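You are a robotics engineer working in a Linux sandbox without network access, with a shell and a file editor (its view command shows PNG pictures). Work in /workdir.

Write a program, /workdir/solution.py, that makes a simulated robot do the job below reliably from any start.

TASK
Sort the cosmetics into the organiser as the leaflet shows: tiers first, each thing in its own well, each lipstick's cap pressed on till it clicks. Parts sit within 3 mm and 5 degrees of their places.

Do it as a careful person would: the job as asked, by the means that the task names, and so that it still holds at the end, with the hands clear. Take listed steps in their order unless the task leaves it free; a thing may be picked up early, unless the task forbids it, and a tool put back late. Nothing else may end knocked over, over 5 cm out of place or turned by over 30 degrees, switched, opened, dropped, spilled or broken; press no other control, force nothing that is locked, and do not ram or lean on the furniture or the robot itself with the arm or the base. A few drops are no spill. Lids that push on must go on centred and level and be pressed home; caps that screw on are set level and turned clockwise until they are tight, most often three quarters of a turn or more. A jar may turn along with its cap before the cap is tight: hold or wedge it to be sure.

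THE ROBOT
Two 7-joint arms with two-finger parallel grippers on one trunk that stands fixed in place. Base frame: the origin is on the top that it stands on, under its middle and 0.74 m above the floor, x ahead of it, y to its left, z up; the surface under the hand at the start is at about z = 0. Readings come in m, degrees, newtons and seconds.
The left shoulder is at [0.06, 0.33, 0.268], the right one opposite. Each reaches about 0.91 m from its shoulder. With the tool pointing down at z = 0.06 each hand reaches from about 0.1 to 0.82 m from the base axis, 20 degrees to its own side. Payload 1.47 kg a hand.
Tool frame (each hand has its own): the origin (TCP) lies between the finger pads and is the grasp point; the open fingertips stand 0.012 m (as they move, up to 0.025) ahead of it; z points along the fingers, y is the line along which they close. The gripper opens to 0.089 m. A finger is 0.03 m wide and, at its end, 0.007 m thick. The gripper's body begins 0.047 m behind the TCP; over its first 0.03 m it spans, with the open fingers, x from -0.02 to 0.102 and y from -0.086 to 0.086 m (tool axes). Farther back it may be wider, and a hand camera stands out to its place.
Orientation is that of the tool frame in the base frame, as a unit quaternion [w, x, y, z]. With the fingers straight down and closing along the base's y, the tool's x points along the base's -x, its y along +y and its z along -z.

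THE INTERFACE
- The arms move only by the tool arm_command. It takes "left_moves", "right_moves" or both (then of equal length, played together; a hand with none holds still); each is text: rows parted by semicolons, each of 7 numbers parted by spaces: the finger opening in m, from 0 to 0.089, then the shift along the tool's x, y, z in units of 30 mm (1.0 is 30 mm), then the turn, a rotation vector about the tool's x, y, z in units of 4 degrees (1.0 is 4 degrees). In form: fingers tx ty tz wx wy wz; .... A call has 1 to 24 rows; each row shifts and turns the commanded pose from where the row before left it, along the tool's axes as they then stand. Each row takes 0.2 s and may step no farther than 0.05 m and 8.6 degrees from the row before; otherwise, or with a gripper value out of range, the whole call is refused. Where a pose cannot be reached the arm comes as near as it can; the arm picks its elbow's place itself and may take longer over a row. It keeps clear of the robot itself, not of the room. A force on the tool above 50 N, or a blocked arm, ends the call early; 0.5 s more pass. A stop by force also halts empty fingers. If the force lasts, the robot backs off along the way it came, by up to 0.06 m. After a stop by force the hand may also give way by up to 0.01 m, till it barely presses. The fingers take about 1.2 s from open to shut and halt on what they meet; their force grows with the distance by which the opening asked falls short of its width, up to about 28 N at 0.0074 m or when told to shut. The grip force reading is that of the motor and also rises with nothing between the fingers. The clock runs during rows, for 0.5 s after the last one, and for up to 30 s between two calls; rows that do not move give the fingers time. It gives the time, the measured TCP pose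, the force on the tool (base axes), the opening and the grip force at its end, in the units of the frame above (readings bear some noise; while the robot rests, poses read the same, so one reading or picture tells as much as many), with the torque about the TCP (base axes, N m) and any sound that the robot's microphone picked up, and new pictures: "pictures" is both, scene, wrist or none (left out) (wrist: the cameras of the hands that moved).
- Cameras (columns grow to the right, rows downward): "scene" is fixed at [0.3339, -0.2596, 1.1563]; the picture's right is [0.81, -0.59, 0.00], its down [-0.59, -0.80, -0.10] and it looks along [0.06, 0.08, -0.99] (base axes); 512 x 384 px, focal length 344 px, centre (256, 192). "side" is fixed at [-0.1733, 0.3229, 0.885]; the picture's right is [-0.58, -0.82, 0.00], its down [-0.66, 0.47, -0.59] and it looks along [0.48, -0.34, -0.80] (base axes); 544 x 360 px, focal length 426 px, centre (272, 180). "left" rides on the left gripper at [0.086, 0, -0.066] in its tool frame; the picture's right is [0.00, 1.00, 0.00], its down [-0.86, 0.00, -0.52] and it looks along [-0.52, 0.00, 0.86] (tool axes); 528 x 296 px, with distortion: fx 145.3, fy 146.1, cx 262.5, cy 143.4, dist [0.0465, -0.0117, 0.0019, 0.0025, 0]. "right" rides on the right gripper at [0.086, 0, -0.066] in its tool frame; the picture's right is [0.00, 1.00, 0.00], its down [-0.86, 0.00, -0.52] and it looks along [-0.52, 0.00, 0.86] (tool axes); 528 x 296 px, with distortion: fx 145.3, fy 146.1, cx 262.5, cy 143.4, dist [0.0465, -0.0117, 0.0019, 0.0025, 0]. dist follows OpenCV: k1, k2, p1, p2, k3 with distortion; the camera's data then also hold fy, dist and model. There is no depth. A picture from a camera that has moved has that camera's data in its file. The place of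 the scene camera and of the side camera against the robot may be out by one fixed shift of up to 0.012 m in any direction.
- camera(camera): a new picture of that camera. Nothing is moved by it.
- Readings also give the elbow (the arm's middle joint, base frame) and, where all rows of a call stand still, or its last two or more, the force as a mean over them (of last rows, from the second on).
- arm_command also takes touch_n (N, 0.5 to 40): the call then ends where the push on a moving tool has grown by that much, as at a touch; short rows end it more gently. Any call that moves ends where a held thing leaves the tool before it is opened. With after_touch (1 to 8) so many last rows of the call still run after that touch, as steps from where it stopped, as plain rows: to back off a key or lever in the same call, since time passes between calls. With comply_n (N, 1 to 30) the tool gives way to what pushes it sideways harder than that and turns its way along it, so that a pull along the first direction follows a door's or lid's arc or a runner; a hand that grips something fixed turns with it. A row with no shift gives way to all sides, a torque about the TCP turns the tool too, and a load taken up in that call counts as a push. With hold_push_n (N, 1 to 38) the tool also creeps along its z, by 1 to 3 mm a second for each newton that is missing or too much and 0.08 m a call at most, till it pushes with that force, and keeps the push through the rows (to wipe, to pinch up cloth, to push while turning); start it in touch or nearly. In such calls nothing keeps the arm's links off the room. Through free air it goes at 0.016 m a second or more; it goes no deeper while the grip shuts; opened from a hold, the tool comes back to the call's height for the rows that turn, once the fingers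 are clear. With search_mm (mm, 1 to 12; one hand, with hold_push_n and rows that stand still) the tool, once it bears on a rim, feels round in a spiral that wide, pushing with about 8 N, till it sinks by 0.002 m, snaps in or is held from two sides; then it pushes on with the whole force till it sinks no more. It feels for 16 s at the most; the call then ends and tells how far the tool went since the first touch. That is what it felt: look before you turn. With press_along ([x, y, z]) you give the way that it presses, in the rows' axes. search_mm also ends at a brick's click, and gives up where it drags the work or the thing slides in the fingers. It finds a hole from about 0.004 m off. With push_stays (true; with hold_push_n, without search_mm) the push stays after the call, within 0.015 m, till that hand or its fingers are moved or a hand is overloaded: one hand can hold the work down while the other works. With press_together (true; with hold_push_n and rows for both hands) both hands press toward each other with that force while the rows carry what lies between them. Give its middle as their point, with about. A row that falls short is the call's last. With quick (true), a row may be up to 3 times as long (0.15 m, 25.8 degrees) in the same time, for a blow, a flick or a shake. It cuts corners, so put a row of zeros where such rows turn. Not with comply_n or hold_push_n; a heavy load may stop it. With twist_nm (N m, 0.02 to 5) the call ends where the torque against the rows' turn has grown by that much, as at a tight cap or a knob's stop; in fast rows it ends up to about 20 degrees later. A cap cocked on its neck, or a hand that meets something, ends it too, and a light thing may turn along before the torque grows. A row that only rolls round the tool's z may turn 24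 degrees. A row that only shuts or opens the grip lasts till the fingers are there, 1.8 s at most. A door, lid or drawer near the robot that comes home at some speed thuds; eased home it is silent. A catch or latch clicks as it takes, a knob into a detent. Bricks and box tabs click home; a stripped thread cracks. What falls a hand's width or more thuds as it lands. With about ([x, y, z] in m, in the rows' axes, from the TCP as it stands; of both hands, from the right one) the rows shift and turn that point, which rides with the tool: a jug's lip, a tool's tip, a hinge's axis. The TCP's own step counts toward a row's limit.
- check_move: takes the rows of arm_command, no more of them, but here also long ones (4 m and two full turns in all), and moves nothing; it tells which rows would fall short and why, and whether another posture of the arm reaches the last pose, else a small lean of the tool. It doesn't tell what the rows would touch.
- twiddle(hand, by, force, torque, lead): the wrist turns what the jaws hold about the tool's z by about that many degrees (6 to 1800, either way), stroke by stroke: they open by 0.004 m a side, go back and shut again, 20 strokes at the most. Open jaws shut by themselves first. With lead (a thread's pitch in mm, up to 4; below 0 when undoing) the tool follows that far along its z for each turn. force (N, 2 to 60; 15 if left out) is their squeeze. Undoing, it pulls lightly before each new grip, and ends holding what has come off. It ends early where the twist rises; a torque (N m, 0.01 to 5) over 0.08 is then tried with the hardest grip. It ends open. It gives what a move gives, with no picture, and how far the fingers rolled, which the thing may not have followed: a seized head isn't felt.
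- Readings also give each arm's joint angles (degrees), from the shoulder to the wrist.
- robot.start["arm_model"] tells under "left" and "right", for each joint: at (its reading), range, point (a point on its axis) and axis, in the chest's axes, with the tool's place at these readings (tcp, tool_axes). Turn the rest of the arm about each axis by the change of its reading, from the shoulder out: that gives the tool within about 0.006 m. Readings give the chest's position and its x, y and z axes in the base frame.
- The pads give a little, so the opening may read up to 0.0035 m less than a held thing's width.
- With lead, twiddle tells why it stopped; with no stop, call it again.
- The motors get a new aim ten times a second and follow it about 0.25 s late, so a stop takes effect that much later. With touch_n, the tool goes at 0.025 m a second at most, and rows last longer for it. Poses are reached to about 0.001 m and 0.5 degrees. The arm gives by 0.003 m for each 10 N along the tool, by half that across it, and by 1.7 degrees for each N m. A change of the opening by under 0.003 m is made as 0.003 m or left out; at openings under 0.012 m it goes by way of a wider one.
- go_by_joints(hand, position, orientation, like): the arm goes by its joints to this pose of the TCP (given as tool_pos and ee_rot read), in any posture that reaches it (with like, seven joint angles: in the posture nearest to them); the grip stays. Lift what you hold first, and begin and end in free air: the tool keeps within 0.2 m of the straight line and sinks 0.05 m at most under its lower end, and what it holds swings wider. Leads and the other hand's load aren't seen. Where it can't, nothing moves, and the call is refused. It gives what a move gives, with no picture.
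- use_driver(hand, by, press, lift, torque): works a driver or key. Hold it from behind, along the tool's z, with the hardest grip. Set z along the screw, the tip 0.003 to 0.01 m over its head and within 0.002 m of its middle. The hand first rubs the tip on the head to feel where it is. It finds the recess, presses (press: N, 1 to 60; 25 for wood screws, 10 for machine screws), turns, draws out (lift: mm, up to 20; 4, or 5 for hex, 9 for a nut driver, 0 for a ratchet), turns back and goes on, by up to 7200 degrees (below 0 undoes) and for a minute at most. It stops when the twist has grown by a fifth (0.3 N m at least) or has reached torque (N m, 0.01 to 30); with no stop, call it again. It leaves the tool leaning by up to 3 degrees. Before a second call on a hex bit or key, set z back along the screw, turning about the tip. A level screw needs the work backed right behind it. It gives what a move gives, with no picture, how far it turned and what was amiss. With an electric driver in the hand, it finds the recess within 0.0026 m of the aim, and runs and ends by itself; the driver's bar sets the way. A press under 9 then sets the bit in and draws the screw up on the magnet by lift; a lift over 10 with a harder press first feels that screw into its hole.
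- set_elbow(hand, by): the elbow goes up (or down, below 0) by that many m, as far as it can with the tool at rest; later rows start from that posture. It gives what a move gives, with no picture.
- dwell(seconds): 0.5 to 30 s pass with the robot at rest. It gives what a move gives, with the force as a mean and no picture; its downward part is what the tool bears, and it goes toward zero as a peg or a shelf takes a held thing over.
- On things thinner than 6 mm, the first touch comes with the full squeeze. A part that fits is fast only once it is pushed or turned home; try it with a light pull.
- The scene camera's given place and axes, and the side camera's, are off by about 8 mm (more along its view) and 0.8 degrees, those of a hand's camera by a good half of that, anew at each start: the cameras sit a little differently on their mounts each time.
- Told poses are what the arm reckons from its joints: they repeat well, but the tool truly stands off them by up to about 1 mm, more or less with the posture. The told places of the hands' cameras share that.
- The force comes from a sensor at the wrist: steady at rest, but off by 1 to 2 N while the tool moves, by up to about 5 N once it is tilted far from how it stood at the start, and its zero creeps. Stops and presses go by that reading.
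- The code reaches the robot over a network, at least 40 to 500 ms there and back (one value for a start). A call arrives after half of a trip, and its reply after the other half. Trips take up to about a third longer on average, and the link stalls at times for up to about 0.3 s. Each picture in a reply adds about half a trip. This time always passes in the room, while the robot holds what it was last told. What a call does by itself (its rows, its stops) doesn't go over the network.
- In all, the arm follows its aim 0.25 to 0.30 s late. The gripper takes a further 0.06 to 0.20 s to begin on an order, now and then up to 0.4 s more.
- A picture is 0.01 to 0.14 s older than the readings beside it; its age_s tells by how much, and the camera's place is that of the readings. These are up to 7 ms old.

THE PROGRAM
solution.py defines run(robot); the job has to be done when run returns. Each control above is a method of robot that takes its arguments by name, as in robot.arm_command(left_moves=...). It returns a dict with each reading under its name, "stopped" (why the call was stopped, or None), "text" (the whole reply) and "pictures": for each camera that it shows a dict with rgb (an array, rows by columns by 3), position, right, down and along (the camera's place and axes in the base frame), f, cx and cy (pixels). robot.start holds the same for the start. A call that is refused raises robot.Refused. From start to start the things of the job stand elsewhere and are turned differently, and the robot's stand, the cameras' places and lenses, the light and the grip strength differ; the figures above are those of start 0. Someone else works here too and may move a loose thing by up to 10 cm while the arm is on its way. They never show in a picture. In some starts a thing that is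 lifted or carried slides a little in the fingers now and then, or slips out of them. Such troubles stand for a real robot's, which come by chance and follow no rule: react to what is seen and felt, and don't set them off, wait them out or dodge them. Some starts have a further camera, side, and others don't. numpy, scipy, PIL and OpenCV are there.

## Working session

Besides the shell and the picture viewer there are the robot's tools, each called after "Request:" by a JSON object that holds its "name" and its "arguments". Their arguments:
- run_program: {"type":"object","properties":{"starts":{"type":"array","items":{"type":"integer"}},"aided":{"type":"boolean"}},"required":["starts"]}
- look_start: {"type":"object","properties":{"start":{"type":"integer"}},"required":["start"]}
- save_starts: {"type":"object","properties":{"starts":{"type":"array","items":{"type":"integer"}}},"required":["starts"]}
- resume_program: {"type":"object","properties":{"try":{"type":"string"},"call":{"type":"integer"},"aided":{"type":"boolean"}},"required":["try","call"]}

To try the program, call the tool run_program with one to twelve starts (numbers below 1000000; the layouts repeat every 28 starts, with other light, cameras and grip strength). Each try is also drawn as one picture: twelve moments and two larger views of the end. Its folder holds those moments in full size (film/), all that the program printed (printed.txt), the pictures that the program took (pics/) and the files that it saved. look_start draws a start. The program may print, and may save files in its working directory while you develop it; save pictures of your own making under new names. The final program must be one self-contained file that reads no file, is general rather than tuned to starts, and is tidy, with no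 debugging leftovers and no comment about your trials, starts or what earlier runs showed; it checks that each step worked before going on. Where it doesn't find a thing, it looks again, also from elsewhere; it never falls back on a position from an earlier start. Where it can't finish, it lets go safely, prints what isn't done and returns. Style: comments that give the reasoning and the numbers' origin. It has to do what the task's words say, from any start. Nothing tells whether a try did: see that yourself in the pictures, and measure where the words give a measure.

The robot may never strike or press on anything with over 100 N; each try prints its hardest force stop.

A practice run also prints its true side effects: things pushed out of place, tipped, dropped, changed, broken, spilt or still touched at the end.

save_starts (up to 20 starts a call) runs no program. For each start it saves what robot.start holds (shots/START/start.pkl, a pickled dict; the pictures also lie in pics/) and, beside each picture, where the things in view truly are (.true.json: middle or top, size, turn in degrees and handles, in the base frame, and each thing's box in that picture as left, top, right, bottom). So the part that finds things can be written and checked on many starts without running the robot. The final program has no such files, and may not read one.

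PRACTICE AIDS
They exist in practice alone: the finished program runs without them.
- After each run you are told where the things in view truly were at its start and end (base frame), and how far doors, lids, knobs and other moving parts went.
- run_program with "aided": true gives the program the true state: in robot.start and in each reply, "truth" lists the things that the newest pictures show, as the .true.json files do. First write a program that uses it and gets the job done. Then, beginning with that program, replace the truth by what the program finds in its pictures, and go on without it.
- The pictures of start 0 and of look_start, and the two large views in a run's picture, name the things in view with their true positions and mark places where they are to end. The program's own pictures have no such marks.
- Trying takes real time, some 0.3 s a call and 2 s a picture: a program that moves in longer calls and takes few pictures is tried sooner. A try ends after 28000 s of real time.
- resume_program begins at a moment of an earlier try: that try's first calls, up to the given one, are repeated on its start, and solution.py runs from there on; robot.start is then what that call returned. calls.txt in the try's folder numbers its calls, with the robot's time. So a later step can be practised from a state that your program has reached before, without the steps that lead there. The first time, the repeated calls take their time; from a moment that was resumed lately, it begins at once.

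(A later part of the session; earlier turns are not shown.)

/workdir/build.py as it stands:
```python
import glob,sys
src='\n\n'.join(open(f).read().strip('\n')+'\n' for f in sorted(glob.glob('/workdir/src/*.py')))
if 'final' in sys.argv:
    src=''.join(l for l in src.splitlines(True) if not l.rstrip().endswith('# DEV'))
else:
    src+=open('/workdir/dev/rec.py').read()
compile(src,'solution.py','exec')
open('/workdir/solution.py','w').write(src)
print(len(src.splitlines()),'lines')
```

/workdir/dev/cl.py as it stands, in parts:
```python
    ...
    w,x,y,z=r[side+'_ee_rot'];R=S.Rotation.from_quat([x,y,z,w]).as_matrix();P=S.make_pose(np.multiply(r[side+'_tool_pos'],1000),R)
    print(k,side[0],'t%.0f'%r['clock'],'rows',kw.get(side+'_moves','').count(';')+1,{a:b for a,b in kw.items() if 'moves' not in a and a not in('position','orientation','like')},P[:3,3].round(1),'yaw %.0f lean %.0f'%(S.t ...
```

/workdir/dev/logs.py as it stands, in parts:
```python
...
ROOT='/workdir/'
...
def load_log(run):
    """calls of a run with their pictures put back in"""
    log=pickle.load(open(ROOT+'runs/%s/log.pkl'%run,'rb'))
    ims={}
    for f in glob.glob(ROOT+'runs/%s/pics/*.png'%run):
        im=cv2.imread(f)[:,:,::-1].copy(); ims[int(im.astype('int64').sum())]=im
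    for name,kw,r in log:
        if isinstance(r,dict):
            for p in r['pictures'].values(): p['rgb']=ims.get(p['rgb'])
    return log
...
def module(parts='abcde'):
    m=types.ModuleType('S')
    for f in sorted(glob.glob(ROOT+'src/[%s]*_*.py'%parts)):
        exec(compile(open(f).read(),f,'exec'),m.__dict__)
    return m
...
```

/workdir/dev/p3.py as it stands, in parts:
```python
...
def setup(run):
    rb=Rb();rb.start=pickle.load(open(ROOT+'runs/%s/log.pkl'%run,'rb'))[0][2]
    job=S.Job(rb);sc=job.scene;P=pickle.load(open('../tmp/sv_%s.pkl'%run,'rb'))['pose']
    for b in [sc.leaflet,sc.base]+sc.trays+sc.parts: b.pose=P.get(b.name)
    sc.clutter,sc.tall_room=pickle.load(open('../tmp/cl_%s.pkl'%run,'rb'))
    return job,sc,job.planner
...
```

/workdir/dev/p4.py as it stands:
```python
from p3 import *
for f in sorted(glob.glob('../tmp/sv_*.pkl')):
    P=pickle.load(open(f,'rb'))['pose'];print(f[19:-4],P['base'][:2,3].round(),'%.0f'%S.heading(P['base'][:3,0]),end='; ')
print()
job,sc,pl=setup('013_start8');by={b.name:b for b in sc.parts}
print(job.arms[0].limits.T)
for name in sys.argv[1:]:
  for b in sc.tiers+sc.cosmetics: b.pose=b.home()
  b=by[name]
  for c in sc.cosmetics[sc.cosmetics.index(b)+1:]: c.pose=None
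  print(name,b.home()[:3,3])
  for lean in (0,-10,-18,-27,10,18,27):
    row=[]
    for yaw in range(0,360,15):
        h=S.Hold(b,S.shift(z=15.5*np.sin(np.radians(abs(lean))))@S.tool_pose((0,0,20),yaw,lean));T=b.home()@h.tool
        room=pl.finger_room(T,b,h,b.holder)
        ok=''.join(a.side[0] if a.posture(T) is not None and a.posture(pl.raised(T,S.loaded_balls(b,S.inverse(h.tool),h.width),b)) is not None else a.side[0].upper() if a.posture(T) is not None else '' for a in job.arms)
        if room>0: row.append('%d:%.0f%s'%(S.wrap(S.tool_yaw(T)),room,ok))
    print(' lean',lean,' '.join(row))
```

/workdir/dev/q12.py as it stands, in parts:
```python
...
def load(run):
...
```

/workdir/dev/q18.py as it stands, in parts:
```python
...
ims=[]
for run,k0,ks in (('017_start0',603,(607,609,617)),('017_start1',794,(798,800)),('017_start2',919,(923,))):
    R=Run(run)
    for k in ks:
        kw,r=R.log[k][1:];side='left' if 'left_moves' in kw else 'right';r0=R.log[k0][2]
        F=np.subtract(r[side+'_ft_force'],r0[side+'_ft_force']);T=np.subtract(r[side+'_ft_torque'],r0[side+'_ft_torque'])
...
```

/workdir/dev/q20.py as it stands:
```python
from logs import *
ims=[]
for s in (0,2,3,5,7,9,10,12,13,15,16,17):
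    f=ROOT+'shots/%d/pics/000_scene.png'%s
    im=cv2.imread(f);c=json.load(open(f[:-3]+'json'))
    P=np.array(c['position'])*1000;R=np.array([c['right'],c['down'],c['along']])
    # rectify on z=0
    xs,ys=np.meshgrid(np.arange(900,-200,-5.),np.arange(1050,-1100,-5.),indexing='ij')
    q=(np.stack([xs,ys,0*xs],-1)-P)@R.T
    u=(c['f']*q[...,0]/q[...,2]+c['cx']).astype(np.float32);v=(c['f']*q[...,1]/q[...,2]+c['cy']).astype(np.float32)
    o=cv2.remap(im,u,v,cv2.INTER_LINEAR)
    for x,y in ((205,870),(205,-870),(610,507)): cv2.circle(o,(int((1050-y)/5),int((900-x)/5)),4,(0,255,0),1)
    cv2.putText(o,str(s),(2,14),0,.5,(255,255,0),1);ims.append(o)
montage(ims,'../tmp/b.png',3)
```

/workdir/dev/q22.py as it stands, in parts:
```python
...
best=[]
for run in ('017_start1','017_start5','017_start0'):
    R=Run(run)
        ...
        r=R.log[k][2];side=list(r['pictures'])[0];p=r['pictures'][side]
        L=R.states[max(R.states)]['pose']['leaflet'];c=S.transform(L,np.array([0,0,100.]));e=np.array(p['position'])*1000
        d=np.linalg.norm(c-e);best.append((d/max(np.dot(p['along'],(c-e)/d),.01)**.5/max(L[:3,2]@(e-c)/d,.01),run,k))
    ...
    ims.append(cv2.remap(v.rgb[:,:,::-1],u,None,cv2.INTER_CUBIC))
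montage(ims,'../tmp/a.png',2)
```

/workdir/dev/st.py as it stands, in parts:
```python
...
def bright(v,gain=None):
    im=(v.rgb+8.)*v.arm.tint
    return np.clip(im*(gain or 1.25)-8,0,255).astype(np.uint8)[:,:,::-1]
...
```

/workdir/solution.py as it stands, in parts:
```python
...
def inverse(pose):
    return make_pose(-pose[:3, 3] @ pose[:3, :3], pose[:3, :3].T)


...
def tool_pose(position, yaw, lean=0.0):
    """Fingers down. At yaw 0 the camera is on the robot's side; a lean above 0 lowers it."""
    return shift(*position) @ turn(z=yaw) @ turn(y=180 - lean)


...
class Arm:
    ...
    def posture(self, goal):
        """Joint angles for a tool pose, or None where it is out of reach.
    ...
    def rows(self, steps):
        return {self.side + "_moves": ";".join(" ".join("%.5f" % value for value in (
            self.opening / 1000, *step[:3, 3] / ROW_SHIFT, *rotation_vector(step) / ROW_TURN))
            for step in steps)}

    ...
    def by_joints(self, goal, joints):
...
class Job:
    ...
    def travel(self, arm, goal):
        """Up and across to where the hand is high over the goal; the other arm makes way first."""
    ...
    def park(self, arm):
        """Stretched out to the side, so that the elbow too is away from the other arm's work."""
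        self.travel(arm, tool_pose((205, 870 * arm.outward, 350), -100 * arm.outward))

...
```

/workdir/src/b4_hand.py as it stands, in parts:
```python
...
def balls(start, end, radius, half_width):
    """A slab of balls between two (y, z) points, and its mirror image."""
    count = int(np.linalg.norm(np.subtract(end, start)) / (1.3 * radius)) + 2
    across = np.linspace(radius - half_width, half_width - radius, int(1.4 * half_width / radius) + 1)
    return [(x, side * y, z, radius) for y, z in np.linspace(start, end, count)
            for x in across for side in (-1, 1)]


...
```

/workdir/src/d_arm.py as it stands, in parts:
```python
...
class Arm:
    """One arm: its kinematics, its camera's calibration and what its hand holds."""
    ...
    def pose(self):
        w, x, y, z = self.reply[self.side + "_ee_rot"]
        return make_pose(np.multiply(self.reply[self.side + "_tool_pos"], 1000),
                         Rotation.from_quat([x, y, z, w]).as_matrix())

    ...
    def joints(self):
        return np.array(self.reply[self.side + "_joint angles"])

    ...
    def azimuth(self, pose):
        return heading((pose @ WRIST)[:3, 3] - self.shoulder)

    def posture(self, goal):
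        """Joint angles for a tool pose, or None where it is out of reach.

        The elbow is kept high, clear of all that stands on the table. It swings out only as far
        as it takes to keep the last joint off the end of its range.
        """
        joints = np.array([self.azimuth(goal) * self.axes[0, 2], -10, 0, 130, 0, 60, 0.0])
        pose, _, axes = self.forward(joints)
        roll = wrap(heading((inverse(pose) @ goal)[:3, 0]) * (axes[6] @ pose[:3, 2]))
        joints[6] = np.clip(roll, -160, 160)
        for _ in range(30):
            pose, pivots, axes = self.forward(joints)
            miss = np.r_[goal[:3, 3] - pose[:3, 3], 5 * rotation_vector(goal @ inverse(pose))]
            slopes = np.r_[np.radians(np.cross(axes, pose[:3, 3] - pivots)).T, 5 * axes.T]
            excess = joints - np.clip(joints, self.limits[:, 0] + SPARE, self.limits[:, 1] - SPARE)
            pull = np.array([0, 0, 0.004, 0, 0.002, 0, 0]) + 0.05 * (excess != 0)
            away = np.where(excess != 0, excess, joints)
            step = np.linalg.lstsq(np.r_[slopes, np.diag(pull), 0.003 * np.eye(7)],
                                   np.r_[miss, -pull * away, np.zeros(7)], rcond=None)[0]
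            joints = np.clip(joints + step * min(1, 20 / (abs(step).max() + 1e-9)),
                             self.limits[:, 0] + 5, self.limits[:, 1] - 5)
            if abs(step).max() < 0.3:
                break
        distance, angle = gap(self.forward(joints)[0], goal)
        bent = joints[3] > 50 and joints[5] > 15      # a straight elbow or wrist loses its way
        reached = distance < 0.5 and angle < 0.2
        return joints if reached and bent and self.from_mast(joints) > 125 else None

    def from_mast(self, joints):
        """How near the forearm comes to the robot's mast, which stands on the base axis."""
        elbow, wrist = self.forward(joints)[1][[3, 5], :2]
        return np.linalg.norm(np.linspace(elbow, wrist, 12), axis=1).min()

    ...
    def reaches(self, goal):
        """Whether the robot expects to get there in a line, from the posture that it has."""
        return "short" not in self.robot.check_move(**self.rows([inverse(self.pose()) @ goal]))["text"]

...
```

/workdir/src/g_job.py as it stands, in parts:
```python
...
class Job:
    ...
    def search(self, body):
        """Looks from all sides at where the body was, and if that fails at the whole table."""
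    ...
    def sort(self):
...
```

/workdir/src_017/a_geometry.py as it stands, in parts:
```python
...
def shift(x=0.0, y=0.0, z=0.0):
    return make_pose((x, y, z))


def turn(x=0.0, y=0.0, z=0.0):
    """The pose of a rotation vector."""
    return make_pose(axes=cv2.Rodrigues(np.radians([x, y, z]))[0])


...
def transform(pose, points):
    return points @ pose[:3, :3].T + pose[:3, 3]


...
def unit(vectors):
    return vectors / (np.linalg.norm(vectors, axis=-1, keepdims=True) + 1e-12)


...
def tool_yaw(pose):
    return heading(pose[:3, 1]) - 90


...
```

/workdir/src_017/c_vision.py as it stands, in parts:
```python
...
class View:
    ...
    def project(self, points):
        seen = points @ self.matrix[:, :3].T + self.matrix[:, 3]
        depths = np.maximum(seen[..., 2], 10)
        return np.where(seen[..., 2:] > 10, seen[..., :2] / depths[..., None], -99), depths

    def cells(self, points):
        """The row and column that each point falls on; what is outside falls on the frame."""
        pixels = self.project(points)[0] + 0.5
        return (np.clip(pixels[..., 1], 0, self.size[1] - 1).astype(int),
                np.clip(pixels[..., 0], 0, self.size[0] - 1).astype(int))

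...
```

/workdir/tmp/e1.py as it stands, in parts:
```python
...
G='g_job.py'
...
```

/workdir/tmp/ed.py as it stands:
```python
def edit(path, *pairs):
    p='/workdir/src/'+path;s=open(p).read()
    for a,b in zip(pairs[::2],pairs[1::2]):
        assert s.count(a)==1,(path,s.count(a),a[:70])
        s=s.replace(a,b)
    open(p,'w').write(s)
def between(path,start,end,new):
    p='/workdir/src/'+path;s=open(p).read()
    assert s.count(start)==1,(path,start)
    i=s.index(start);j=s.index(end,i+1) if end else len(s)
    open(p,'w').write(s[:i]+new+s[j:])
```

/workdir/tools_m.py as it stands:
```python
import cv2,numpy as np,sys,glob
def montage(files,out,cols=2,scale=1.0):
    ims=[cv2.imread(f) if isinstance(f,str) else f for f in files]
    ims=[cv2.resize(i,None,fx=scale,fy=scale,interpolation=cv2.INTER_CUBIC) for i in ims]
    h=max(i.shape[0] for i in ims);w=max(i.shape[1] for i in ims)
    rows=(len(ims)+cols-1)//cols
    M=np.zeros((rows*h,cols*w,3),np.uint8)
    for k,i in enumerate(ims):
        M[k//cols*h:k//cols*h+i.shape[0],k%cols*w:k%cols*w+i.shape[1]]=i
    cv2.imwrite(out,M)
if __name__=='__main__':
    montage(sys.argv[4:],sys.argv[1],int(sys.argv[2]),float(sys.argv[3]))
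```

```bash
cd /workdir/dev; cat > q23.py <<'E'
from logs import *
S=module('abd');import re,collections
for run in ('017_start0','017_start1','017_start2','017_start5'):
    log=pickle.load(open(ROOT+'runs/%s/log.pkl'%run,'rb'));seen=set()
    class Rb: start=log[0][2]
    A={s:S.Arm(Rb,s) for s in('left','right')};last=log[0][2]
    for k,(n,kw,r) in enumerate(log):
        if isinstance(r,dict) and 'clock' in r and n!='check_move' and 'left_tool_pos' in r: last=r
        if n=='check_move' and 'short' in r['text']:
            s='left' if 'left_moves' in kw else 'right';a=A[s];a.reply=last
            v=np.array(kw[s+'_moves'].split(),float);G=a.pose()@S.shift(*v[1:4]*30)@S.turn(*v[4:]*4)
            key=s,tuple((G[:2,3]/15).round())
            if key in seen: continue
            seen.add(key);why=re.search(r'\((.*?)\)|because(.*)',r['text'])
            print(run[9:],k,s[0],G[:3,3].round(),'yaw %.0f'%S.tool_yaw(G),'mast %.0f'%a.from_mast(a.joints()),'j3 %.0f'%a.joints()[2],r['text'][:210].replace('\n',' ')[-170:])
E
python3 q23.py | cut -c1-230 | head -30
sed -i 's/for s in (0,2,3,5,7,9,10,12,13,15,16,17)/for s in (3,7,9,10,12,13,15,16,17,18,19,20,22,24,25,26,27)/; s/np.arange(900,-200,-5.),np.arange(1050,-1100,-5.)/np.arange(500,0,-4.),np.arange(300,-560,-4.)/; s/for x,y in ((205,870).*/for x in (145,195,245): cv2.line(o,(0,int((500-x)\/4)),(14,int((500-x)\/4)),(0,255,0),1)\n    for y in range(200,-500,-100): cv2.line(o,(int((300-y)\/4),115),(int((300-y)\/4),125),(0,255,0) if y else (0,0,255),1)/; s/b.png.,3/b.png'"'"',6/' q20.py; python3 q20.py
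```

```text
0 870 l [ 278. -257.   65.] yaw -0 mast 196 j3 20 left hand would fall short: row 1 (row 1: the arm would meet the other arm; short by 0.127 m and 0.0 degrees; another posture of the arm reaches the last pose)
0 878 l [ 170. -150.   46.] yaw 90 mast 134 j3 -0 left hand would fall short: row 1 (row 1: the arm would meet the other arm; short by 0.216 m and 0.0 degrees; another posture of the arm reaches the last pose)
0 890 l [ 174. -157.   50.] yaw -240 mast 150 j3 3 left hand would fall short: row 1 (row 1: the arm would meet the other arm; short by 0.103 m and 0.0 degrees; another posture of the arm reaches the last pose)
0 903 l [ 170. -158.   50.] yaw 90 mast 126 j3 5 : the arm would meet the other arm; short by 0.234 m and 0.0 degrees; no clear posture reaches the last pose from here; it does with the tool turned by [-15.0, 0.0, 0.0] 
0 948 r [200. 237.  52.] yaw -0 mast 219 j3 38 right hand would fall short: row 1 (row 1: the arm would meet the other arm; short by 0.142 m and 0.0 degrees; another posture of the arm reaches the last pose)
1 773 r [212. 204.  49.] yaw -14 mast 150 j3 2 right hand would fall short: row 1 (row 1: the arm would meet the other arm; short by 0.173 m and 0.0 degrees; another posture of the arm reaches the last pose)
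1 878 r [228. 266.  48.] yaw -14 mast 152 j3 3 right hand would fall short: row 1 (row 1: the arm would meet the other arm; short by 0.19 m and 0.0 degrees; another posture of the arm reaches the last pose)
2 841 l [ 271. -307.   68.] yaw -195 mast 108 j3 -21 : the arm would meet the other arm; short by 0.134 m and 0.0 degrees; no clear posture reaches the last pose from here; it does with the tool turned by [-14.0, 4.0, -5.0]
2 1133 l [ 280. -259.   64.] yaw 0 mast 175 j3 3 left hand would fall short: row 1 (row 1: the arm would meet the other arm; short by 0.209 m and 0.0 degrees; another posture of the arm reaches the last pose)
5 456 l [ 424. -270.   30.] yaw -180 mast 158 j3 -1 left hand would fall short: row 1 (row 1: the arm would meet the other arm; short by 0.123 m and 0.0 degrees; another posture of the arm reaches the last pose)
```

View /workdir/tmp/b.png

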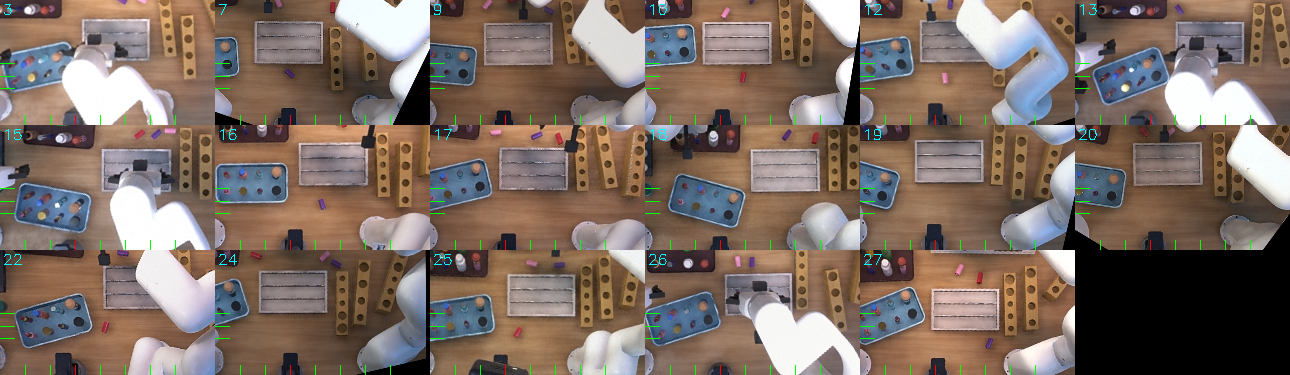

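```bash
cd /workdir; python3 build.py; cat >> solution.py <<'E'


def run(robot):
    import re
    job = Job(robot)
    right, left = job.arms
    Arm.from_mast_ = Arm.from_mast
    Arm.from_mast = lambda self, q: 999
    job.park(right)
    job.planner.working = left
    out = open('probe.txt', 'w')
    for arm, first in ((left, (330, -50, 200)), (right, (300, -200, 200))):
        job.travel(arm, tool_pose(first, 0))
        print(arm.side, [a.reply[a.side + '_joint angles'] for a in job.arms])
        for x in (130, 177, 228, 278):
            for y in (-60, -110, -160, -210, -257, -310, -360, -460):
                for yaw, lean in ((0, 0), (-35, 0), (35, 0)) + (((0, 15), (-35, 15), (-70, 15)) if arm is right else ()):
                    goal = tool_pose((x, y, 60), yaw, lean)
                    poses = [arm.pose(), shift(z=150) @ goal, goal]
                    text = robot.check_move(**arm.rows([inverse(a) @ b for a, b in zip(poses, poses[1:])]))['text']
                    q = arm.posture(goal)
                    out.write(repr((arm.side, x, y, yaw, lean, None if q is None else (round(arm.from_mast_(q)), q.round().tolist()), text)) + '\n')
    out.close()
E
```

```text
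2120 lines
```

Request:
{"name": "run_program", "arguments": {"starts": [8], "aided": true}}

```text
start 8: the program ran to its end; ended at 60 s after 301 calls; force stops 0; side effects: none; picture: runs/018_start8/film.png
truly, at the start (base frame, m): low tier middle [0.27, -0.352, 0.013], turned 0.0 degrees; lipstick middle [0.229, 0.252, 0.038], turned -86.0 degrees; lipstick middle [0.165, 0.247, 0.038], turned -86.0 degrees; lipstick middle [0.175, 0.12, 0.038], turned -86.0 degrees; glitter pot middle [0.17, 0.183, 0.022], turned -86.0 degrees; hair wax pot middle [0.179, 0.056, 0.023], turned -86.0 degrees; middle tier middle [0.292, -0.434, 0.02], turned 10.0 degrees; cologne bottle middle [0.238, 0.124, 0.039], turned -86.0 degrees; primer bottle middle [0.234, 0.188, 0.045], turned -86.0 degrees; foundation bottle middle [0.366, 0.283, 0.047], turned -91.0 degrees; cleansing milk bottle middle [0.363, 0.155, 0.046], turned -91.0 degrees; high tier middle [0.338, -0.566, 0.028], turned -155.0 degrees; hand cream tube middle [0.429, 0.218, 0.053], turned -91.0 degrees; aloe gel bottle middle [0.427, 0.154, 0.06], turned -91.0 degrees; mascara middle [0.365, 0.219, 0.052], turned -91.0 degrees; blusher brush middle [0.362, 0.091, 0.055], turned -91.0 degrees
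truly, at the end (base frame, m): low tier middle [0.27, -0.352, 0.013], turned 0.0 degrees; lipstick middle [0.229, 0.252, 0.038], turned -86.0 degrees; lipstick middle [0.165, 0.247, 0.038], turned -86.0 degrees; lipstick middle [0.175, 0.12, 0.038], turned -86.0 degrees; glitter pot middle [0.17, 0.183, 0.022], turned -86.0 degrees; hair wax pot middle [0.179, 0.056, 0.023], turned -86.0 degrees; middle tier middle [0.292, -0.434, 0.02], turned 10.0 degrees; cologne bottle middle [0.238, 0.124, 0.039], turned -86.0 degrees; primer bottle middle [0.234, 0.188, 0.045], turned -86.0 degrees; foundation bottle middle [0.366, 0.283, 0.047], turned -91.0 degrees; cleansing milk bottle middle [0.363, 0.155, 0.046], turned -91.0 degrees; high tier middle [0.338, -0.566, 0.028], turned -155.0 degrees; hand cream tube middle [0.429, 0.218, 0.053], turned -91.0 degrees; aloe gel bottle middle [0.427, 0.154, 0.06], turned -91.0 degrees; mascara middle [0.365, 0.219, 0.052], turned -91.0 degrees; blusher brush middle [0.362, 0.091, 0.055], turned -91.0 degrees
0 travel right [205 -870 350] -260 room 99.0 1 gap [1.00 .28] dq 60.3 
0 travel left [330 -50.0 200] .00 room 99.0 1 gap [.44 .11] dq 32.5 
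left [[-33.0, 27.8, -60.3, 73.4, 24.1, 91.9, -9.5], [87.0, 1.3, -32.5, 120.5, 0.7, 58.5, -125.9]]
0 travel left [205 870 350] -100 room 99.0 1 gap [2.71 .18] dq 80.3 
0 ELBOW [-25.3 38.3 -80.3 73.1 38.0 97.4 -17.1] [-75.0 17.5 -.00 74.6 -.01 87.9 5.0]
0 travel right [300 -200 200] .00 room 99.0 1 gap [1.64 .56] dq 24.8 
right [[53.2, -42.6, -22.3, 154.9, -16.1, 66.0, -136.8], [-42.7, 21.8, -43.2, 74.5, 14.7, 89.2, -3.8]]
```

```bash
cd /workdir; python3 - <<'E'
import re,collections
R=[eval(l) for l in open('runs/018_start8/probe.txt')]
why=collections.Counter()
def code(t):
    if 'short' not in t: return '.'
    m=re.search(r'row \d: (.*?);',t).group(1);why[m]+=1
    c='o' if 'other arm' in m else 's' if 'itself' in m or 'own' in m else 'j' if 'joint' in m else 'x'
    return c if 'another posture' in t else c.upper()
for side in ('left','right'):
  for x in (278,228,177,130):
    row=[]
    for y in (-60,-110,-160,-210,-257,-310,-360,-460):
        rs=[r for r in R if r[:3]==(side,x,y)]
        row.append(''.join(code(r[6]) for r in rs)+'/'+(''.join('.' if r[5] else 'N' for r in rs) if side=='right' else '%3d'%(rs[0][5] or [0])[0]))
    print(side[0],x,' '.join(row))
print(why)
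E
```

```text
l 278 .../213 .../200 .../189 .../179 o../171 o../163 xxx/  0 XXX/  0
l 228 .../186 .../174 ..o/164 o.o/155 ooo/149 OOO/142 OOO/  0 OOO/  0
l 177 .../153 .../143 .oo/135 OOO/129 OOO/124 OOO/119 OOO/114 OOO/  0
l 130 .../117 .../111 ooo/106 OOO/102 OOO/ 99 OOO/ 96 OOO/ 94 OOO/  0
r 278 ....../...... ....../...... ....../...... ....../...N.. ...x../NNNNN. ...j../NNNNNN ...jj./NNNNNN ..j.../...NNN
r 228 ....../...... ....../...... ....../...N.. ...j../NNNNN. ...jj./NNNNNN X..Xj./NNNNNN X..XXj/NNNNNN ..jjjj/NNNNNN
r 177 ....../...... ....../...... ....../NNNNN. ..Xj../NNNNNN XXXXXX/NNNNNN XXXXXX/NNNNNN XXXXXX/NNNNNN xXjxXX/NNNNNN
r 130 ....../...... ....../...N.. ....../NNNNN. jXXXX./NNNNNN XXXXXX/NNNNNN XXXXXX/NNNNNN XXXXXX/NNNNNN xXXXXX/NNNNNN
Counter({"the arm would meet the robot's body": 58, 'the arm would meet the other arm': 52, 'joint 2, 4 at its end (1 is at the shoulder)': 11, 'the arm is stretched': 6, 'joint 2, 7 at its end (1 is at the shoulder)': 4, 'joint 4 at its end (1 is at the shoulder)': 1})
```

```bash
cd /workdir/dev; cat > q24.py <<'E'
from logs import *
S=module('abd');c_=[]
for s in range(28):
    st=pickle.load(open(ROOT+'shots/%d/start.pkl'%s,'rb'))
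    class Rb: start=st
    for side in('left','right'):
        a=S.Arm(Rb,side);T=a.pose()
        for n,p in st['pictures'].items():
            if n==side: continue
            P=np.array(p['position'])*1000;R=np.array([p['right'],p['down'],p['along']])
            pr=lambda X,P=P,R=R,p=p:(lambda q:(p['f']*q[:,:2]/q[:,2:]+[p['cx'],p['cy']],q[:,2]))((X-P)@R.T)
            c=S.transform(T,np.array([[50,0,-66.]]));u,d=pr(c);h,w=p['rgb'].shape[:2]
            if d[0]>50 and 40<u[0,0]<w-40 and 40<u[0,1]<h-40 and n in('scene','side'):
                e=S.unit(S.transform(S.inverse(T),P)-[50,0,-66])
                c_.append((p['f']/d[0]*(1+1.5*e[0])*(1.2-abs(e[2])*.5),s,side,n,T,pr,u[0],p['f']/d[0],p['rgb']))
c_.sort(key=lambda x:-x[0]);ims=[]
for _,s,side,n,T,pr,u,k,rgb in c_[:8]:
    sc=320/(220*k);M=np.array([[sc,0,160-u[0]*sc],[0,sc,160-u[1]*sc]]);im=cv2.warpAffine(rgb[:,:,::-1],M,(320,320),flags=cv2.INTER_CUBIC)
    for y in(-50,-25,0,25,50):
        for x,z in((102,-77),(102,-47)):
            q=pr(S.transform(T,np.array([[x,y,z]])))[0][0]@M[:,:2].T+M[:,2];cv2.circle(im,(int(q[0]),int(q[1])),2,(0,255,0) if z==-77 else (0,0,255),-1)
    cv2.putText(im,'%d %s %s'%(s,side,n),(2,14),0,.5,(255,255,0),1);ims.append(im)
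montage(ims,'../tmp/a.png',4)
E
python3 q24.py
```

```text
(no output)
```

View /workdir/tmp/a.png

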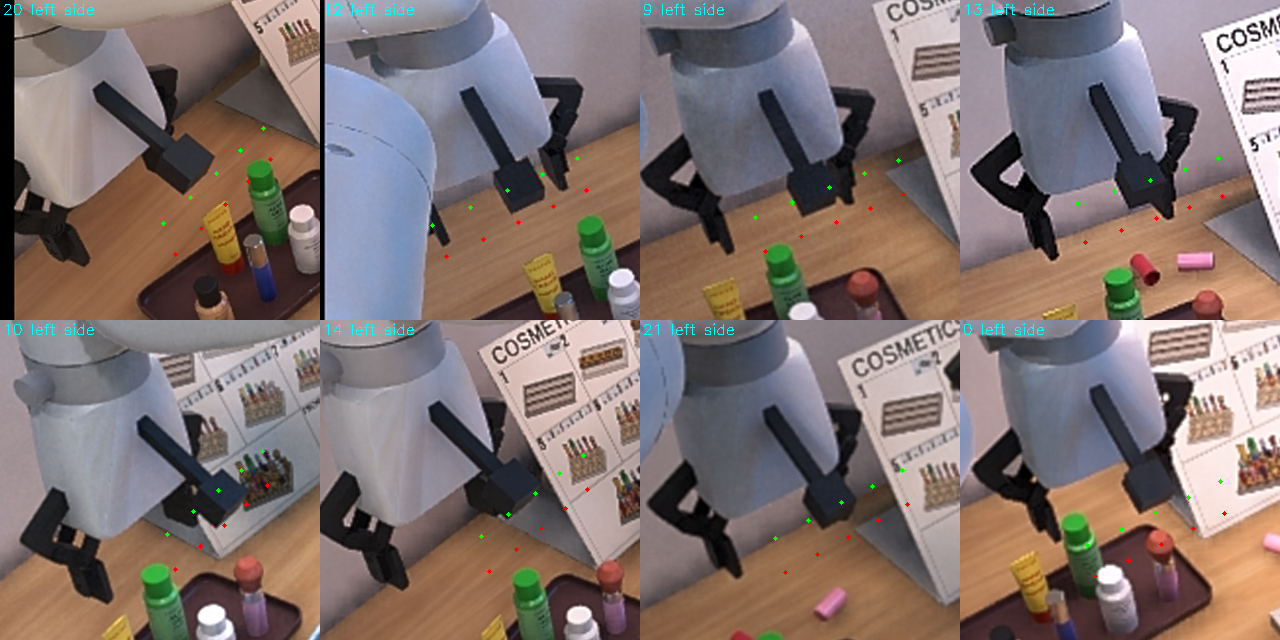

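```bash
cd /workdir/tmp; cat > e3.py <<'E'
from ed import *
between('b4_hand.py','HOUSING =',None,'''HOUSING = np.array(balls((0, -67), (30, -67), 20, 20) + balls((0, -105), (15, -105), 38, 38)
                   + [(0, 0, z, 50) for z in (-150, -200, -250)]                 # the wrist
                   + [(x, 0, 0.6 * x - 130, 9) for x in (44, 54, 64, 74)]        # the camera's strut
                   + [(90, 0, -73, 21)])                                         # the camera
''')
E
python3 e3.py; cd ../dev; cat > p5.py <<'E'
from p3 import *
job,sc,pl=setup('013_start8');a=job.arms[0]
import inspect
src=open('../src/d_arm.py').read();i=src.index('    def posture');j=src.index('    def from_mast')
import textwrap
code=textwrap.dedent(src[i:j]).replace('return joints if reached and bent and self.from_mast(joints) > 125 else None','return joints.round(),round(distance,1),round(angle,1),_')
exec(code,S.__dict__)
for x,y,z in ((278,-257,60),(278,-310,60),(228,-257,60),(228,-310,60),(177,-210,60),(177,-257,60),(177,-257,160),(177,-257,210)):
    print(x,y,z,'r %.0f'%np.hypot(x-60,y+330),S.posture(a,S.tool_pose((x,y,z),0)))
print(a.pivots.round(),a.zero)
E
python3 p5.py
```

```text
278 -257 60 r 230 (array([  20.,  -30.,   -3.,  176.,   -2.,   34., -160.]), np.float64(2.1), np.float64(0.2), 4)
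278 -310 60 r 219 (array([  22.,  -35.,  -24.,  176.,  -23.,   38., -160.]), np.float64(16.0), np.float64(1.6), 29)
228 -257 60 r 183 (array([  72.,  -92.,  -75.,  176.,  -75.,   92., -110.]), np.float64(17.5), np.float64(2.5), 29)
228 -310 60 r 169 (array([  53., -108.,  -79.,  176.,  -79.,  108., -127.]), np.float64(29.1), np.float64(4.9), 29)
177 -210 60 r 168 (array([  91., -108.,  -79.,  176.,  -78.,  108.,  -88.]), np.float64(31.6), np.float64(5.3), 29)
177 -257 60 r 138 (array([  42., -111.,  -56.,  176.,  -52.,  101., -128.]), np.float64(119.2), np.float64(17.8), 29)
177 -257 160 r 138 (array([  33.,  -84.,   -1.,  176.,   -1.,   86., -147.]), np.float64(12.3), np.float64(1.5), 29)
177 -257 210 r 138 (array([  32.,  -80.,    0.,  169.,   -0.,   91., -148.]), np.float64(0.0), np.float64(0.0), 5)
[[  60. -330.  268.]
 [  60. -330.  268.]
 [  10. -382.  552.]
 [  50. -350.  565.]
 [ 323. -131.  578.]
 [ 323. -131.  578.]
 [ 382.  -83.  481.]] [  45.86  -14.32   -7.33  114.89   -1.86   79.32 -140.93]
```

```bash
cd /workdir/dev; cat > p6.py <<'E'
from p3 import *
import textwrap
job,sc,pl=setup('013_start8');a=job.arms[0]
src=open('../src/d_arm.py').read();i=src.index('    def posture');j=src.index('    def from_mast')
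code=textwrap.dedent(src[i:j]).replace('return joints if reached and bent and self.from_mast(joints) > 125 else None','return joints.round().astype(int).tolist(),round(float(distance),1),_,pivots[3].round().tolist()').replace('(self, goal)','(self, goal, seed)').replace('joints = np.array([self.azimuth(goal) * self.axes[0, 2], -10, 0, 130, 0, 60, 0.0])','joints = np.array([self.azimuth(goal) * self.axes[0, 2], 0, 0, 0, 0, 0, 0.0])+seed').replace('range(30)','range(60)')
exec(code,S.__dict__)
for x,y,z in ((278,-310,60),(228,-257,60),(177,-210,60),(177,-257,60),(177,-257,210)):
  for seed in ([30,-50,-30,165,-60,70,0],[-30,-50,30,165,60,70,0],[0,-50,0,165,90,60,0],[0,-50,0,165,-90,60,0]):
    print(x,y,z,'r %.0f'%np.hypot(x-60,y+330),S.posture(a,S.tool_pose((x,y,z),0),seed))
E
python3 p6.py; grep "'right', 177, -257, 0, 0" ../runs/018_start8/probe.txt;  grep "'right', 177, -257, 35, 0" ../runs/018_start8/probe.txt
```

```text
278 -310 60 r 219 ([22, -35, -24, 176, -23, 38, -160], 16.0, 59, [-54.0, -398.0, 535.0])
278 -310 60 r 219 ([-23, -39, 41, 176, 38, 42, 160], 3.1, 59, [-69.0, -237.0, 520.0])
278 -310 60 r 219 ([-23, -39, 41, 176, 38, 42, 160], 3.1, 59, [-69.0, -237.0, 520.0])
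278 -310 60 r 219 ([22, -35, -24, 176, -23, 38, -160], 16.0, 59, [-54.0, -398.0, 535.0])
228 -257 60 r 183 ([72, -92, -75, 176, -75, 92, -110], 17.5, 59, [15.0, -624.0, 272.0])
228 -257 60 r 183 ([-25, -92, 75, 176, 75, 92, 157], 17.5, 59, [-186.0, -162.0, 272.0])
228 -257 60 r 183 ([-25, -92, 75, 176, 75, 92, 157], 17.5, 59, [-186.0, -162.0, 272.0])
228 -257 60 r 183 ([72, -92, -75, 176, -75, 92, -110], 17.5, 59, [15.0, -624.0, 272.0])
177 -210 60 r 168 ([91, -108, -79, 176, -78, 108, -88], 31.6, 59, [114.0, -611.0, 186.0])
177 -210 60 r 168 ([23, -72, 49, 176, 51, 68, -162], 88.4, 59, [-202.0, -399.0, 391.0])
177 -210 60 r 168 ([0, -111, 80, 176, 80, 111, 170], 28.6, 59, [-216.0, -276.0, 172.0])
177 -210 60 r 168 ([91, -108, -79, 176, -78, 108, -88], 31.6, 59, [114.0, -611.0, 186.0])
177 -257 60 r 138 ([21, -111, -38, 176, -33, 98, -146], 159.1, 59, [-182.0, -489.0, 200.0])
177 -257 60 r 138 ([12, -111, 78, 176, 74, 112, 170], 86.6, 59, [-222.0, -337.0, 173.0])
177 -257 60 r 138 ([12, -111, 78, 176, 74, 112, 170], 86.6, 59, [-222.0, -337.0, 173.0])
177 -257 60 r 138 ([73, -111, -2, 176, -12, 96, -115], 169.1, 59, [-119.0, -561.0, 211.0])
177 -257 210 r 138 ([33, -80, 0, 169, 0, 91, -148], 0.0, 13, [-174.0, -481.0, 372.0])
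177 -257 210 r 138 ([-28, -97, 30, 165, 32, 110, 160], 0.0, 6, [-190.0, -168.0, 278.0])
177 -257 210 r 138 ([-28, -97, 30, 165, 32, 110, 160], 0.0, 7, [-190.0, -168.0, 278.0])
177 -257 210 r 138 ([33, -80, -1, 169, 0, 91, -147], 0.0, 12, [-174.0, -482.0, 372.0])
('right', 177, -257, 0, 0, None, "right hand would fall short: row 2 (row 2: the arm would meet the robot's body; short by 0.139 m and 0.0 degrees; no clear posture reaches the last pose from here; it does with the tool turned by [-15.0, 0.0, 0.0] degrees about the base axes)")
('right', 177, -257, 35, 0, None, "right hand would fall short: row 1, 2 (row 1: the arm would meet the robot's body; short by 0.042 m and 11.0 degrees; no clear posture reaches the last pose from here; it does with the tool turned by [-30.0, 5.0, 0.0] degrees about the base axes)")
```

```bash
cd /workdir; python3 build.py; cat >> solution.py <<'E'


def run(robot):
    import re
    job = Job(robot)
    right, left = job.arms
    Arm.from_mast = lambda self, q: 999
    job.park(right)
    job.planner.working = left
    out = open('probe.txt', 'w')
    job.travel(left, tool_pose((330, -50, 200), 0))
    left.by_joints(left.pose(), left.posture(left.pose()))
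    park = right.pose()
    for n, (goal, like) in enumerate(((park, [-75, 17, 0, 75, 0, 88, 5]), (park, [-120, 25, 60, 75, -25, 92, 20]),
                                      (tool_pose((60, -950, 330), 100), [-90, 35, 0, 70, 0, 100, -10]))):
        right.by_joints(goal, np.array(like, float))
        print(n, right.joints(), left.joints())
        arm = left
        for x in (177, 228, 278):
            for y in (-160, -210, -257, -310):
                for yaw, lean in ((0, 0), (-35, 0), (-70, 0), (35, 0), (-180, -18)):
                    goal = tool_pose((x, y, 60), yaw, lean)
                    poses = [arm.pose(), shift(z=150) @ goal, goal]
                    text = robot.check_move(**arm.rows([inverse(a) @ b for a, b in zip(poses, poses[1:])]))['text']
                    out.write(repr((n, x, y, yaw, lean, None, text)) + '\n')
    out.close()
E
cat > dev/q25.py <<'E'
import re,collections,sys
R=[eval(l) for l in open('/workdir/runs/%s/probe.txt'%sys.argv[1])]
why=collections.Counter()
def code(t):
    if 'short' not in t: return '.'
    m=re.search(r'row \d: (.*?);',t).group(1);why[m]+=1
    c='o' if 'other arm' in m else 'b' if 'body' in m else 'j' if 'joint' in m else 'x'
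    return c if 'another posture' in t else c.upper()
U=lambda k:list(dict.fromkeys(r[k] for r in R))
for n in U(0):
  for x in U(1): print(n,x,' '.join('%d:'%y+''.join(code(r[6]) for r in R if r[:3]==(n,x,y)) for y in U(2)))
print(why)
E
```

```text
2121 lines
```

Request:
{"name": "run_program", "arguments": {"starts": [8], "aided": true}}

```text
start 8: the program ran to its end; ended at 36 s after 189 calls; force stops 0; side effects: none; picture: runs/019_start8/film.png
truly, at the start (base frame, m): low tier middle [0.27, -0.352, 0.013], turned 0.0 degrees; lipstick middle [0.229, 0.252, 0.038], turned -86.0 degrees; lipstick middle [0.165, 0.247, 0.038], turned -86.0 degrees; lipstick middle [0.175, 0.12, 0.038], turned -86.0 degrees; glitter pot middle [0.17, 0.183, 0.022], turned -86.0 degrees; hair wax pot middle [0.179, 0.056, 0.023], turned -86.0 degrees; middle tier middle [0.292, -0.434, 0.02], turned 10.0 degrees; cologne bottle middle [0.238, 0.124, 0.039], turned -86.0 degrees; primer bottle middle [0.234, 0.188, 0.045], turned -86.0 degrees; foundation bottle middle [0.366, 0.283, 0.047], turned -91.0 degrees; cleansing milk bottle middle [0.363, 0.155, 0.046], turned -91.0 degrees; high tier middle [0.338, -0.566, 0.028], turned -155.0 degrees; hand cream tube middle [0.429, 0.218, 0.053], turned -91.0 degrees; aloe gel bottle middle [0.427, 0.154, 0.06], turned -91.0 degrees; mascara middle [0.365, 0.219, 0.052], turned -91.0 degrees; blusher brush middle [0.362, 0.091, 0.055], turned -91.0 degrees
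truly, at the end (base frame, m): low tier middle [0.27, -0.352, 0.013], turned 0.0 degrees; lipstick middle [0.229, 0.252, 0.038], turned -86.0 degrees; lipstick middle [0.165, 0.247, 0.038], turned -86.0 degrees; lipstick middle [0.175, 0.12, 0.038], turned -86.0 degrees; glitter pot middle [0.17, 0.183, 0.022], turned -86.0 degrees; hair wax pot middle [0.179, 0.056, 0.023], turned -86.0 degrees; middle tier middle [0.292, -0.434, 0.02], turned 10.0 degrees; cologne bottle middle [0.238, 0.124, 0.039], turned -86.0 degrees; primer bottle middle [0.234, 0.188, 0.045], turned -86.0 degrees; foundation bottle middle [0.366, 0.283, 0.047], turned -91.0 degrees; cleansing milk bottle middle [0.363, 0.155, 0.046], turned -91.0 degrees; high tier middle [0.338, -0.566, 0.028], turned -155.0 degrees; hand cream tube middle [0.429, 0.218, 0.053], turned -91.0 degrees; aloe gel bottle middle [0.427, 0.154, 0.06], turned -91.0 degrees; mascara middle [0.365, 0.219, 0.052], turned -91.0 degrees; blusher brush middle [0.362, 0.091, 0.055], turned -91.0 degrees
0 travel right [205 -870 350] -260 room 99.0 1 gap [.85 .40] dq 60.2 
0 travel left [330 -50.0 200] .00 room 99.0 1 gap [.68 .11] dq 32.5 
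0 [-72.9  18.   -2.8  74.    0.9  88.4   4.2] [  87.     1.2  -32.5  120.5    0.8   58.5 -125.9]
1 [-114.6   26.3   55.9   73.4  -21.3   91.2   17.7] [  87.     1.2  -32.5  120.5    0.8   58.5 -125.9]
2 [-89.3  33.4  -1.2  53.8   0.6  92.6 -10.4] [  87.     1.2  -32.5  120.5    0.8   58.5 -125.9]
```

```bash
cd /workdir; python3 dev/q25.py 019_start8
```

```text
0 177 -160:....j -210:oooOj -257:OOOOJ -310:OOOOJ
0 228 -160:....j -210:.o.oj -257:ooooJ -310:OOOOJ
0 278 -160:....j -210:....j -257:o..oJ -310:o..oJ
1 177 -160:....j -210:...Oj -257:OOOOJ -310:OOOOJ
1 228 -160:....j -210:....j -257:.o.oj -310:OoooJ
1 278 -160:....j -210:....j -257:....j -310:o..oJ
2 177 -160:....j -210:oo.Oj -257:OOOOJ -310:OOOOJ
2 228 -160:....j -210:...oj -257:ooooJ -310:OOOOJ
2 278 -160:....j -210:....j -257:...oj -310:o.ooJ
Counter({'the arm would meet the other arm': 67, 'joint 7 at its end (1 is at the shoulder)': 36})
```

```bash
cd /workdir/dev; OMP_NUM_THREADS=1 python3 p4.py wax | tail -8; grep -h "177, -257" ../runs/019_start8/probe.txt | sed -n '6,9p' | cut -c1-330
```

```text
wax [ 177.55 -256.99   19.  ]
 lean 0 -30:1 -15:2 149:1
 lean -10 -15:3l 149:1
 lean -18 0:2l
 lean -27 
 lean 10 -30:1
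 lean 18 
 lean 27 
(1, 177, -257, 0, 0, None, 'left hand would fall short: row 1, 2 (row 1: the arm would meet the other arm; short by 0.016 m and 0.0 degrees; no clear posture reaches the last pose from here; it does with the tool turned by [-15.0, 0.0, 0.0] degrees about the base axes)')
(1, 177, -257, -35, 0, None, 'left hand would fall short: row 1, 2 (row 1: the arm would meet the other arm; short by 0.031 m and 4.0 degrees; no clear posture reaches the last pose from here; it does with the tool turned by [-12.0, 9.0, 0.0] degrees about the base axes)')
(1, 177, -257, -70, 0, None, 'left hand would fall short: row 1, 2 (row 1: the arm would meet the other arm; short by 0.014 m and 4.0 degrees; no clear posture reaches the last pose from here; it does with the tool turned by [-10.0, 28.0, 0.0] degrees about the base axes)')
(1, 177, -257, 35, 0, None, 'left hand would fall short: row 1, 2 (row 1: the arm would meet the other arm; short by 0.038 m and 5.0 degrees; no clear posture reaches the last pose from here; it does with the tool turned by [-30.0, 5.0, 0.0] degrees about the base axes)')
```

```bash
cd /workdir; python3 - <<'E'
s=open('solution.py').read()
i=s.index('    for n, (goal, like) in enumerate');j=s.index('            for y in (-160')
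s=s[:i]+'''    P = tool_pose((60, -900, 350), 100)
    for n, (goal, like) in enumerate(((P, [-135, 30, 60, 70, -25, 95, 0]), (P, [-160, 50, 85, 70, -45, 100, 20]), (P, [-172, 80, 100, 70, -75, 110, 20]),
                                      (tool_pose((60, -700, 300), 100), [-172, 50, 100, 110, -50, 100, 20]),
                                      (P, [45, -30, -120, 70, -25, 95, 0]), (P, [15, -50, -95, 70, -45, 100, 20]))):
        try:
            right.by_joints(goal, np.array(like, float))
        except Trouble as e:
            print(e); continue
        print(n, right.joints(), right.reply['right_elbow'])
        arm = left
        for x in (177, 228):
'''+s[j:]
s=s.replace('for y in (-160, -210, -257, -310):','for y in (-235, -257, -310):').replace('((0, 0), (-35, 0), (-70, 0), (35, 0), (-180, -18))','((0, 0), (-15, 0), (-15, -10), (-10, -18), (-30, 0))')
open('solution.py','w').write(s)
E
```

```text
(no output)
```

Request:
{"name": "run_program", "arguments": {"starts": [8]}}

```text
start 8: the program ran to its end; ended at 44 s after 192 calls; force stops 0; side effects: none; picture: runs/020_start8/film.png
truly, at the start (base frame, m): low tier middle [0.27, -0.352, 0.013], turned 0.0 degrees; lipstick middle [0.229, 0.252, 0.038], turned -86.0 degrees; lipstick middle [0.165, 0.247, 0.038], turned -86.0 degrees; lipstick middle [0.175, 0.12, 0.038], turned -86.0 degrees; glitter pot middle [0.17, 0.183, 0.022], turned -86.0 degrees; hair wax pot middle [0.179, 0.056, 0.023], turned -86.0 degrees; middle tier middle [0.292, -0.434, 0.02], turned 10.0 degrees; cologne bottle middle [0.238, 0.124, 0.039], turned -86.0 degrees; primer bottle middle [0.234, 0.188, 0.045], turned -86.0 degrees; foundation bottle middle [0.366, 0.283, 0.047],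 turned -91.0 degrees; cleansing milk bottle middle [0.363, 0.155, 0.046], turned -91.0 degrees; high tier middle [0.338, -0.566, 0.028], turned -155.0 degrees; hand cream tube middle [0.429, 0.218, 0.053], turned -91.0 degrees; aloe gel bottle middle [0.427, 0.154, 0.06], turned -91.0 degrees; mascara middle [0.365, 0.219, 0.052], turned -91.0 degrees; blusher brush middle [0.362, 0.091, 0.055], turned -91.0 degrees
truly, at the end (base frame, m): low tier middle [0.27, -0.352, 0.013], turned 0.0 degrees; lipstick middle [0.229, 0.252, 0.038], turned -86.0 degrees; lipstick middle [0.165, 0.247, 0.038], turned -86.0 degrees; lipstick middle [0.175, 0.12, 0.038], turned -86.0 degrees; glitter pot middle [0.17, 0.183, 0.022], turned -86.0 degrees; hair wax pot middle [0.179, 0.056, 0.023], turned -86.0 degrees; middle tier middle [0.292, -0.434, 0.02], turned 10.0 degrees; cologne bottle middle [0.238, 0.124, 0.039], turned -86.0 degrees; primer bottle middle [0.234, 0.188, 0.045], turned -86.0 degrees; foundation bottle middle [0.366, 0.283, 0.047], turned -91.0 degrees; cleansing milk bottle middle [0.363, 0.155, 0.046], turned -91.0 degrees; high tier middle [0.338, -0.566, 0.028], turned -155.0 degrees; hand cream tube middle [0.429, 0.218, 0.053], turned -91.0 degrees; aloe gel bottle middle [0.427, 0.154, 0.06], turned -91.0 degrees; mascara middle [0.365, 0.219, 0.052], turned -91.0 degrees; blusher brush middle [0.362, 0.091, 0.055], turned -91.0 degrees
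0 travel right [205 -870 350] -260 room 99.0 1 gap [1.00 .28] dq 60.3 
0 travel left [330 -50.0 200] .00 room 99.0 1 gap [.44 .11] dq 32.5 
0 [-126.7   29.    54.9   69.3  -23.3   93.1    3.5] [-0.0059, -0.491, 0.51]
1 [-136.    42.5   81.6   68.3  -42.9  100.3   13.3] [-0.05, -0.509, 0.479]
2 [-135.1   56.6  101.    66.5  -61.7  111.2   20.1] [-0.0728, -0.5351, 0.4378]
3 [-161.9   83.1  131.3  118.8  -60.6  121.    47.8] [-0.2001, -0.4569, 0.3379]
4 [  50.3  -30.6 -119.7   70.   -26.5   93.2    5.2] [-0.014, -0.491, 0.507]
5 [ 43.7 -45.2 -94.5  67.9 -46.3 102.2  14.9] [-0.056, -0.513, 0.4721]
```

```bash
cd /workdir; python3 dev/q25.py 020_start8
```

```text
0 177 -235:....o -257:Ooo.O -310:OOOOO
0 228 -235:..... -257:..... -310:O...o
1 177 -235:..... -257:O...O -310:OOOOO
1 228 -235:..... -257:..... -310:O....
2 177 -235:..... -257:O...O -310:OOOOO
2 228 -235:..... -257:..... -310:O....
3 177 -235:..... -257:O...O -310:OOOOO
3 228 -235:..... -257:..... -310:Oo...
4 177 -235:....o -257:O...O -310:OOOOO
4 228 -235:..... -257:..... -310:Oo...
5 177 -235:o...o -257:O...O -310:OOOOO
5 228 -235:..... -257:..... -310:Oo...
Counter({'the arm would meet the other arm': 58})
```

```bash
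cd /workdir/dev; cat > q26.py <<'E'
from q12 import *
ims=[]
for run,side in (('013_start14',-1),('013_start23',1)):
    job,sc,V=load(run)
    for x,y in ((60,900*side),):
        P=np.array([[x,y,350.]]);P0=np.array([[x,y,0.]])
        c=sorted(V,key=lambda v:(not v.clear[v.cells(P0)][0])*1e4+np.linalg.norm(v.eye-P0))[:2]
        for v in c:
            im=np.ascontiguousarray(bright(v))
            for d in (0,100,200):
              for z in (0,150):
                u=v.project(P0+[0,d*side,z])[0][0];cv2.circle(im,(int(u[0]),int(u[1])),3,(0,255,0) if z==0 else (0,0,255),-1)
            ims.append(im)
montage(ims,'../tmp/a.png',2)
E
OMP_NUM_THREADS=1 python3 q26.py
```

```text
(no output)
```

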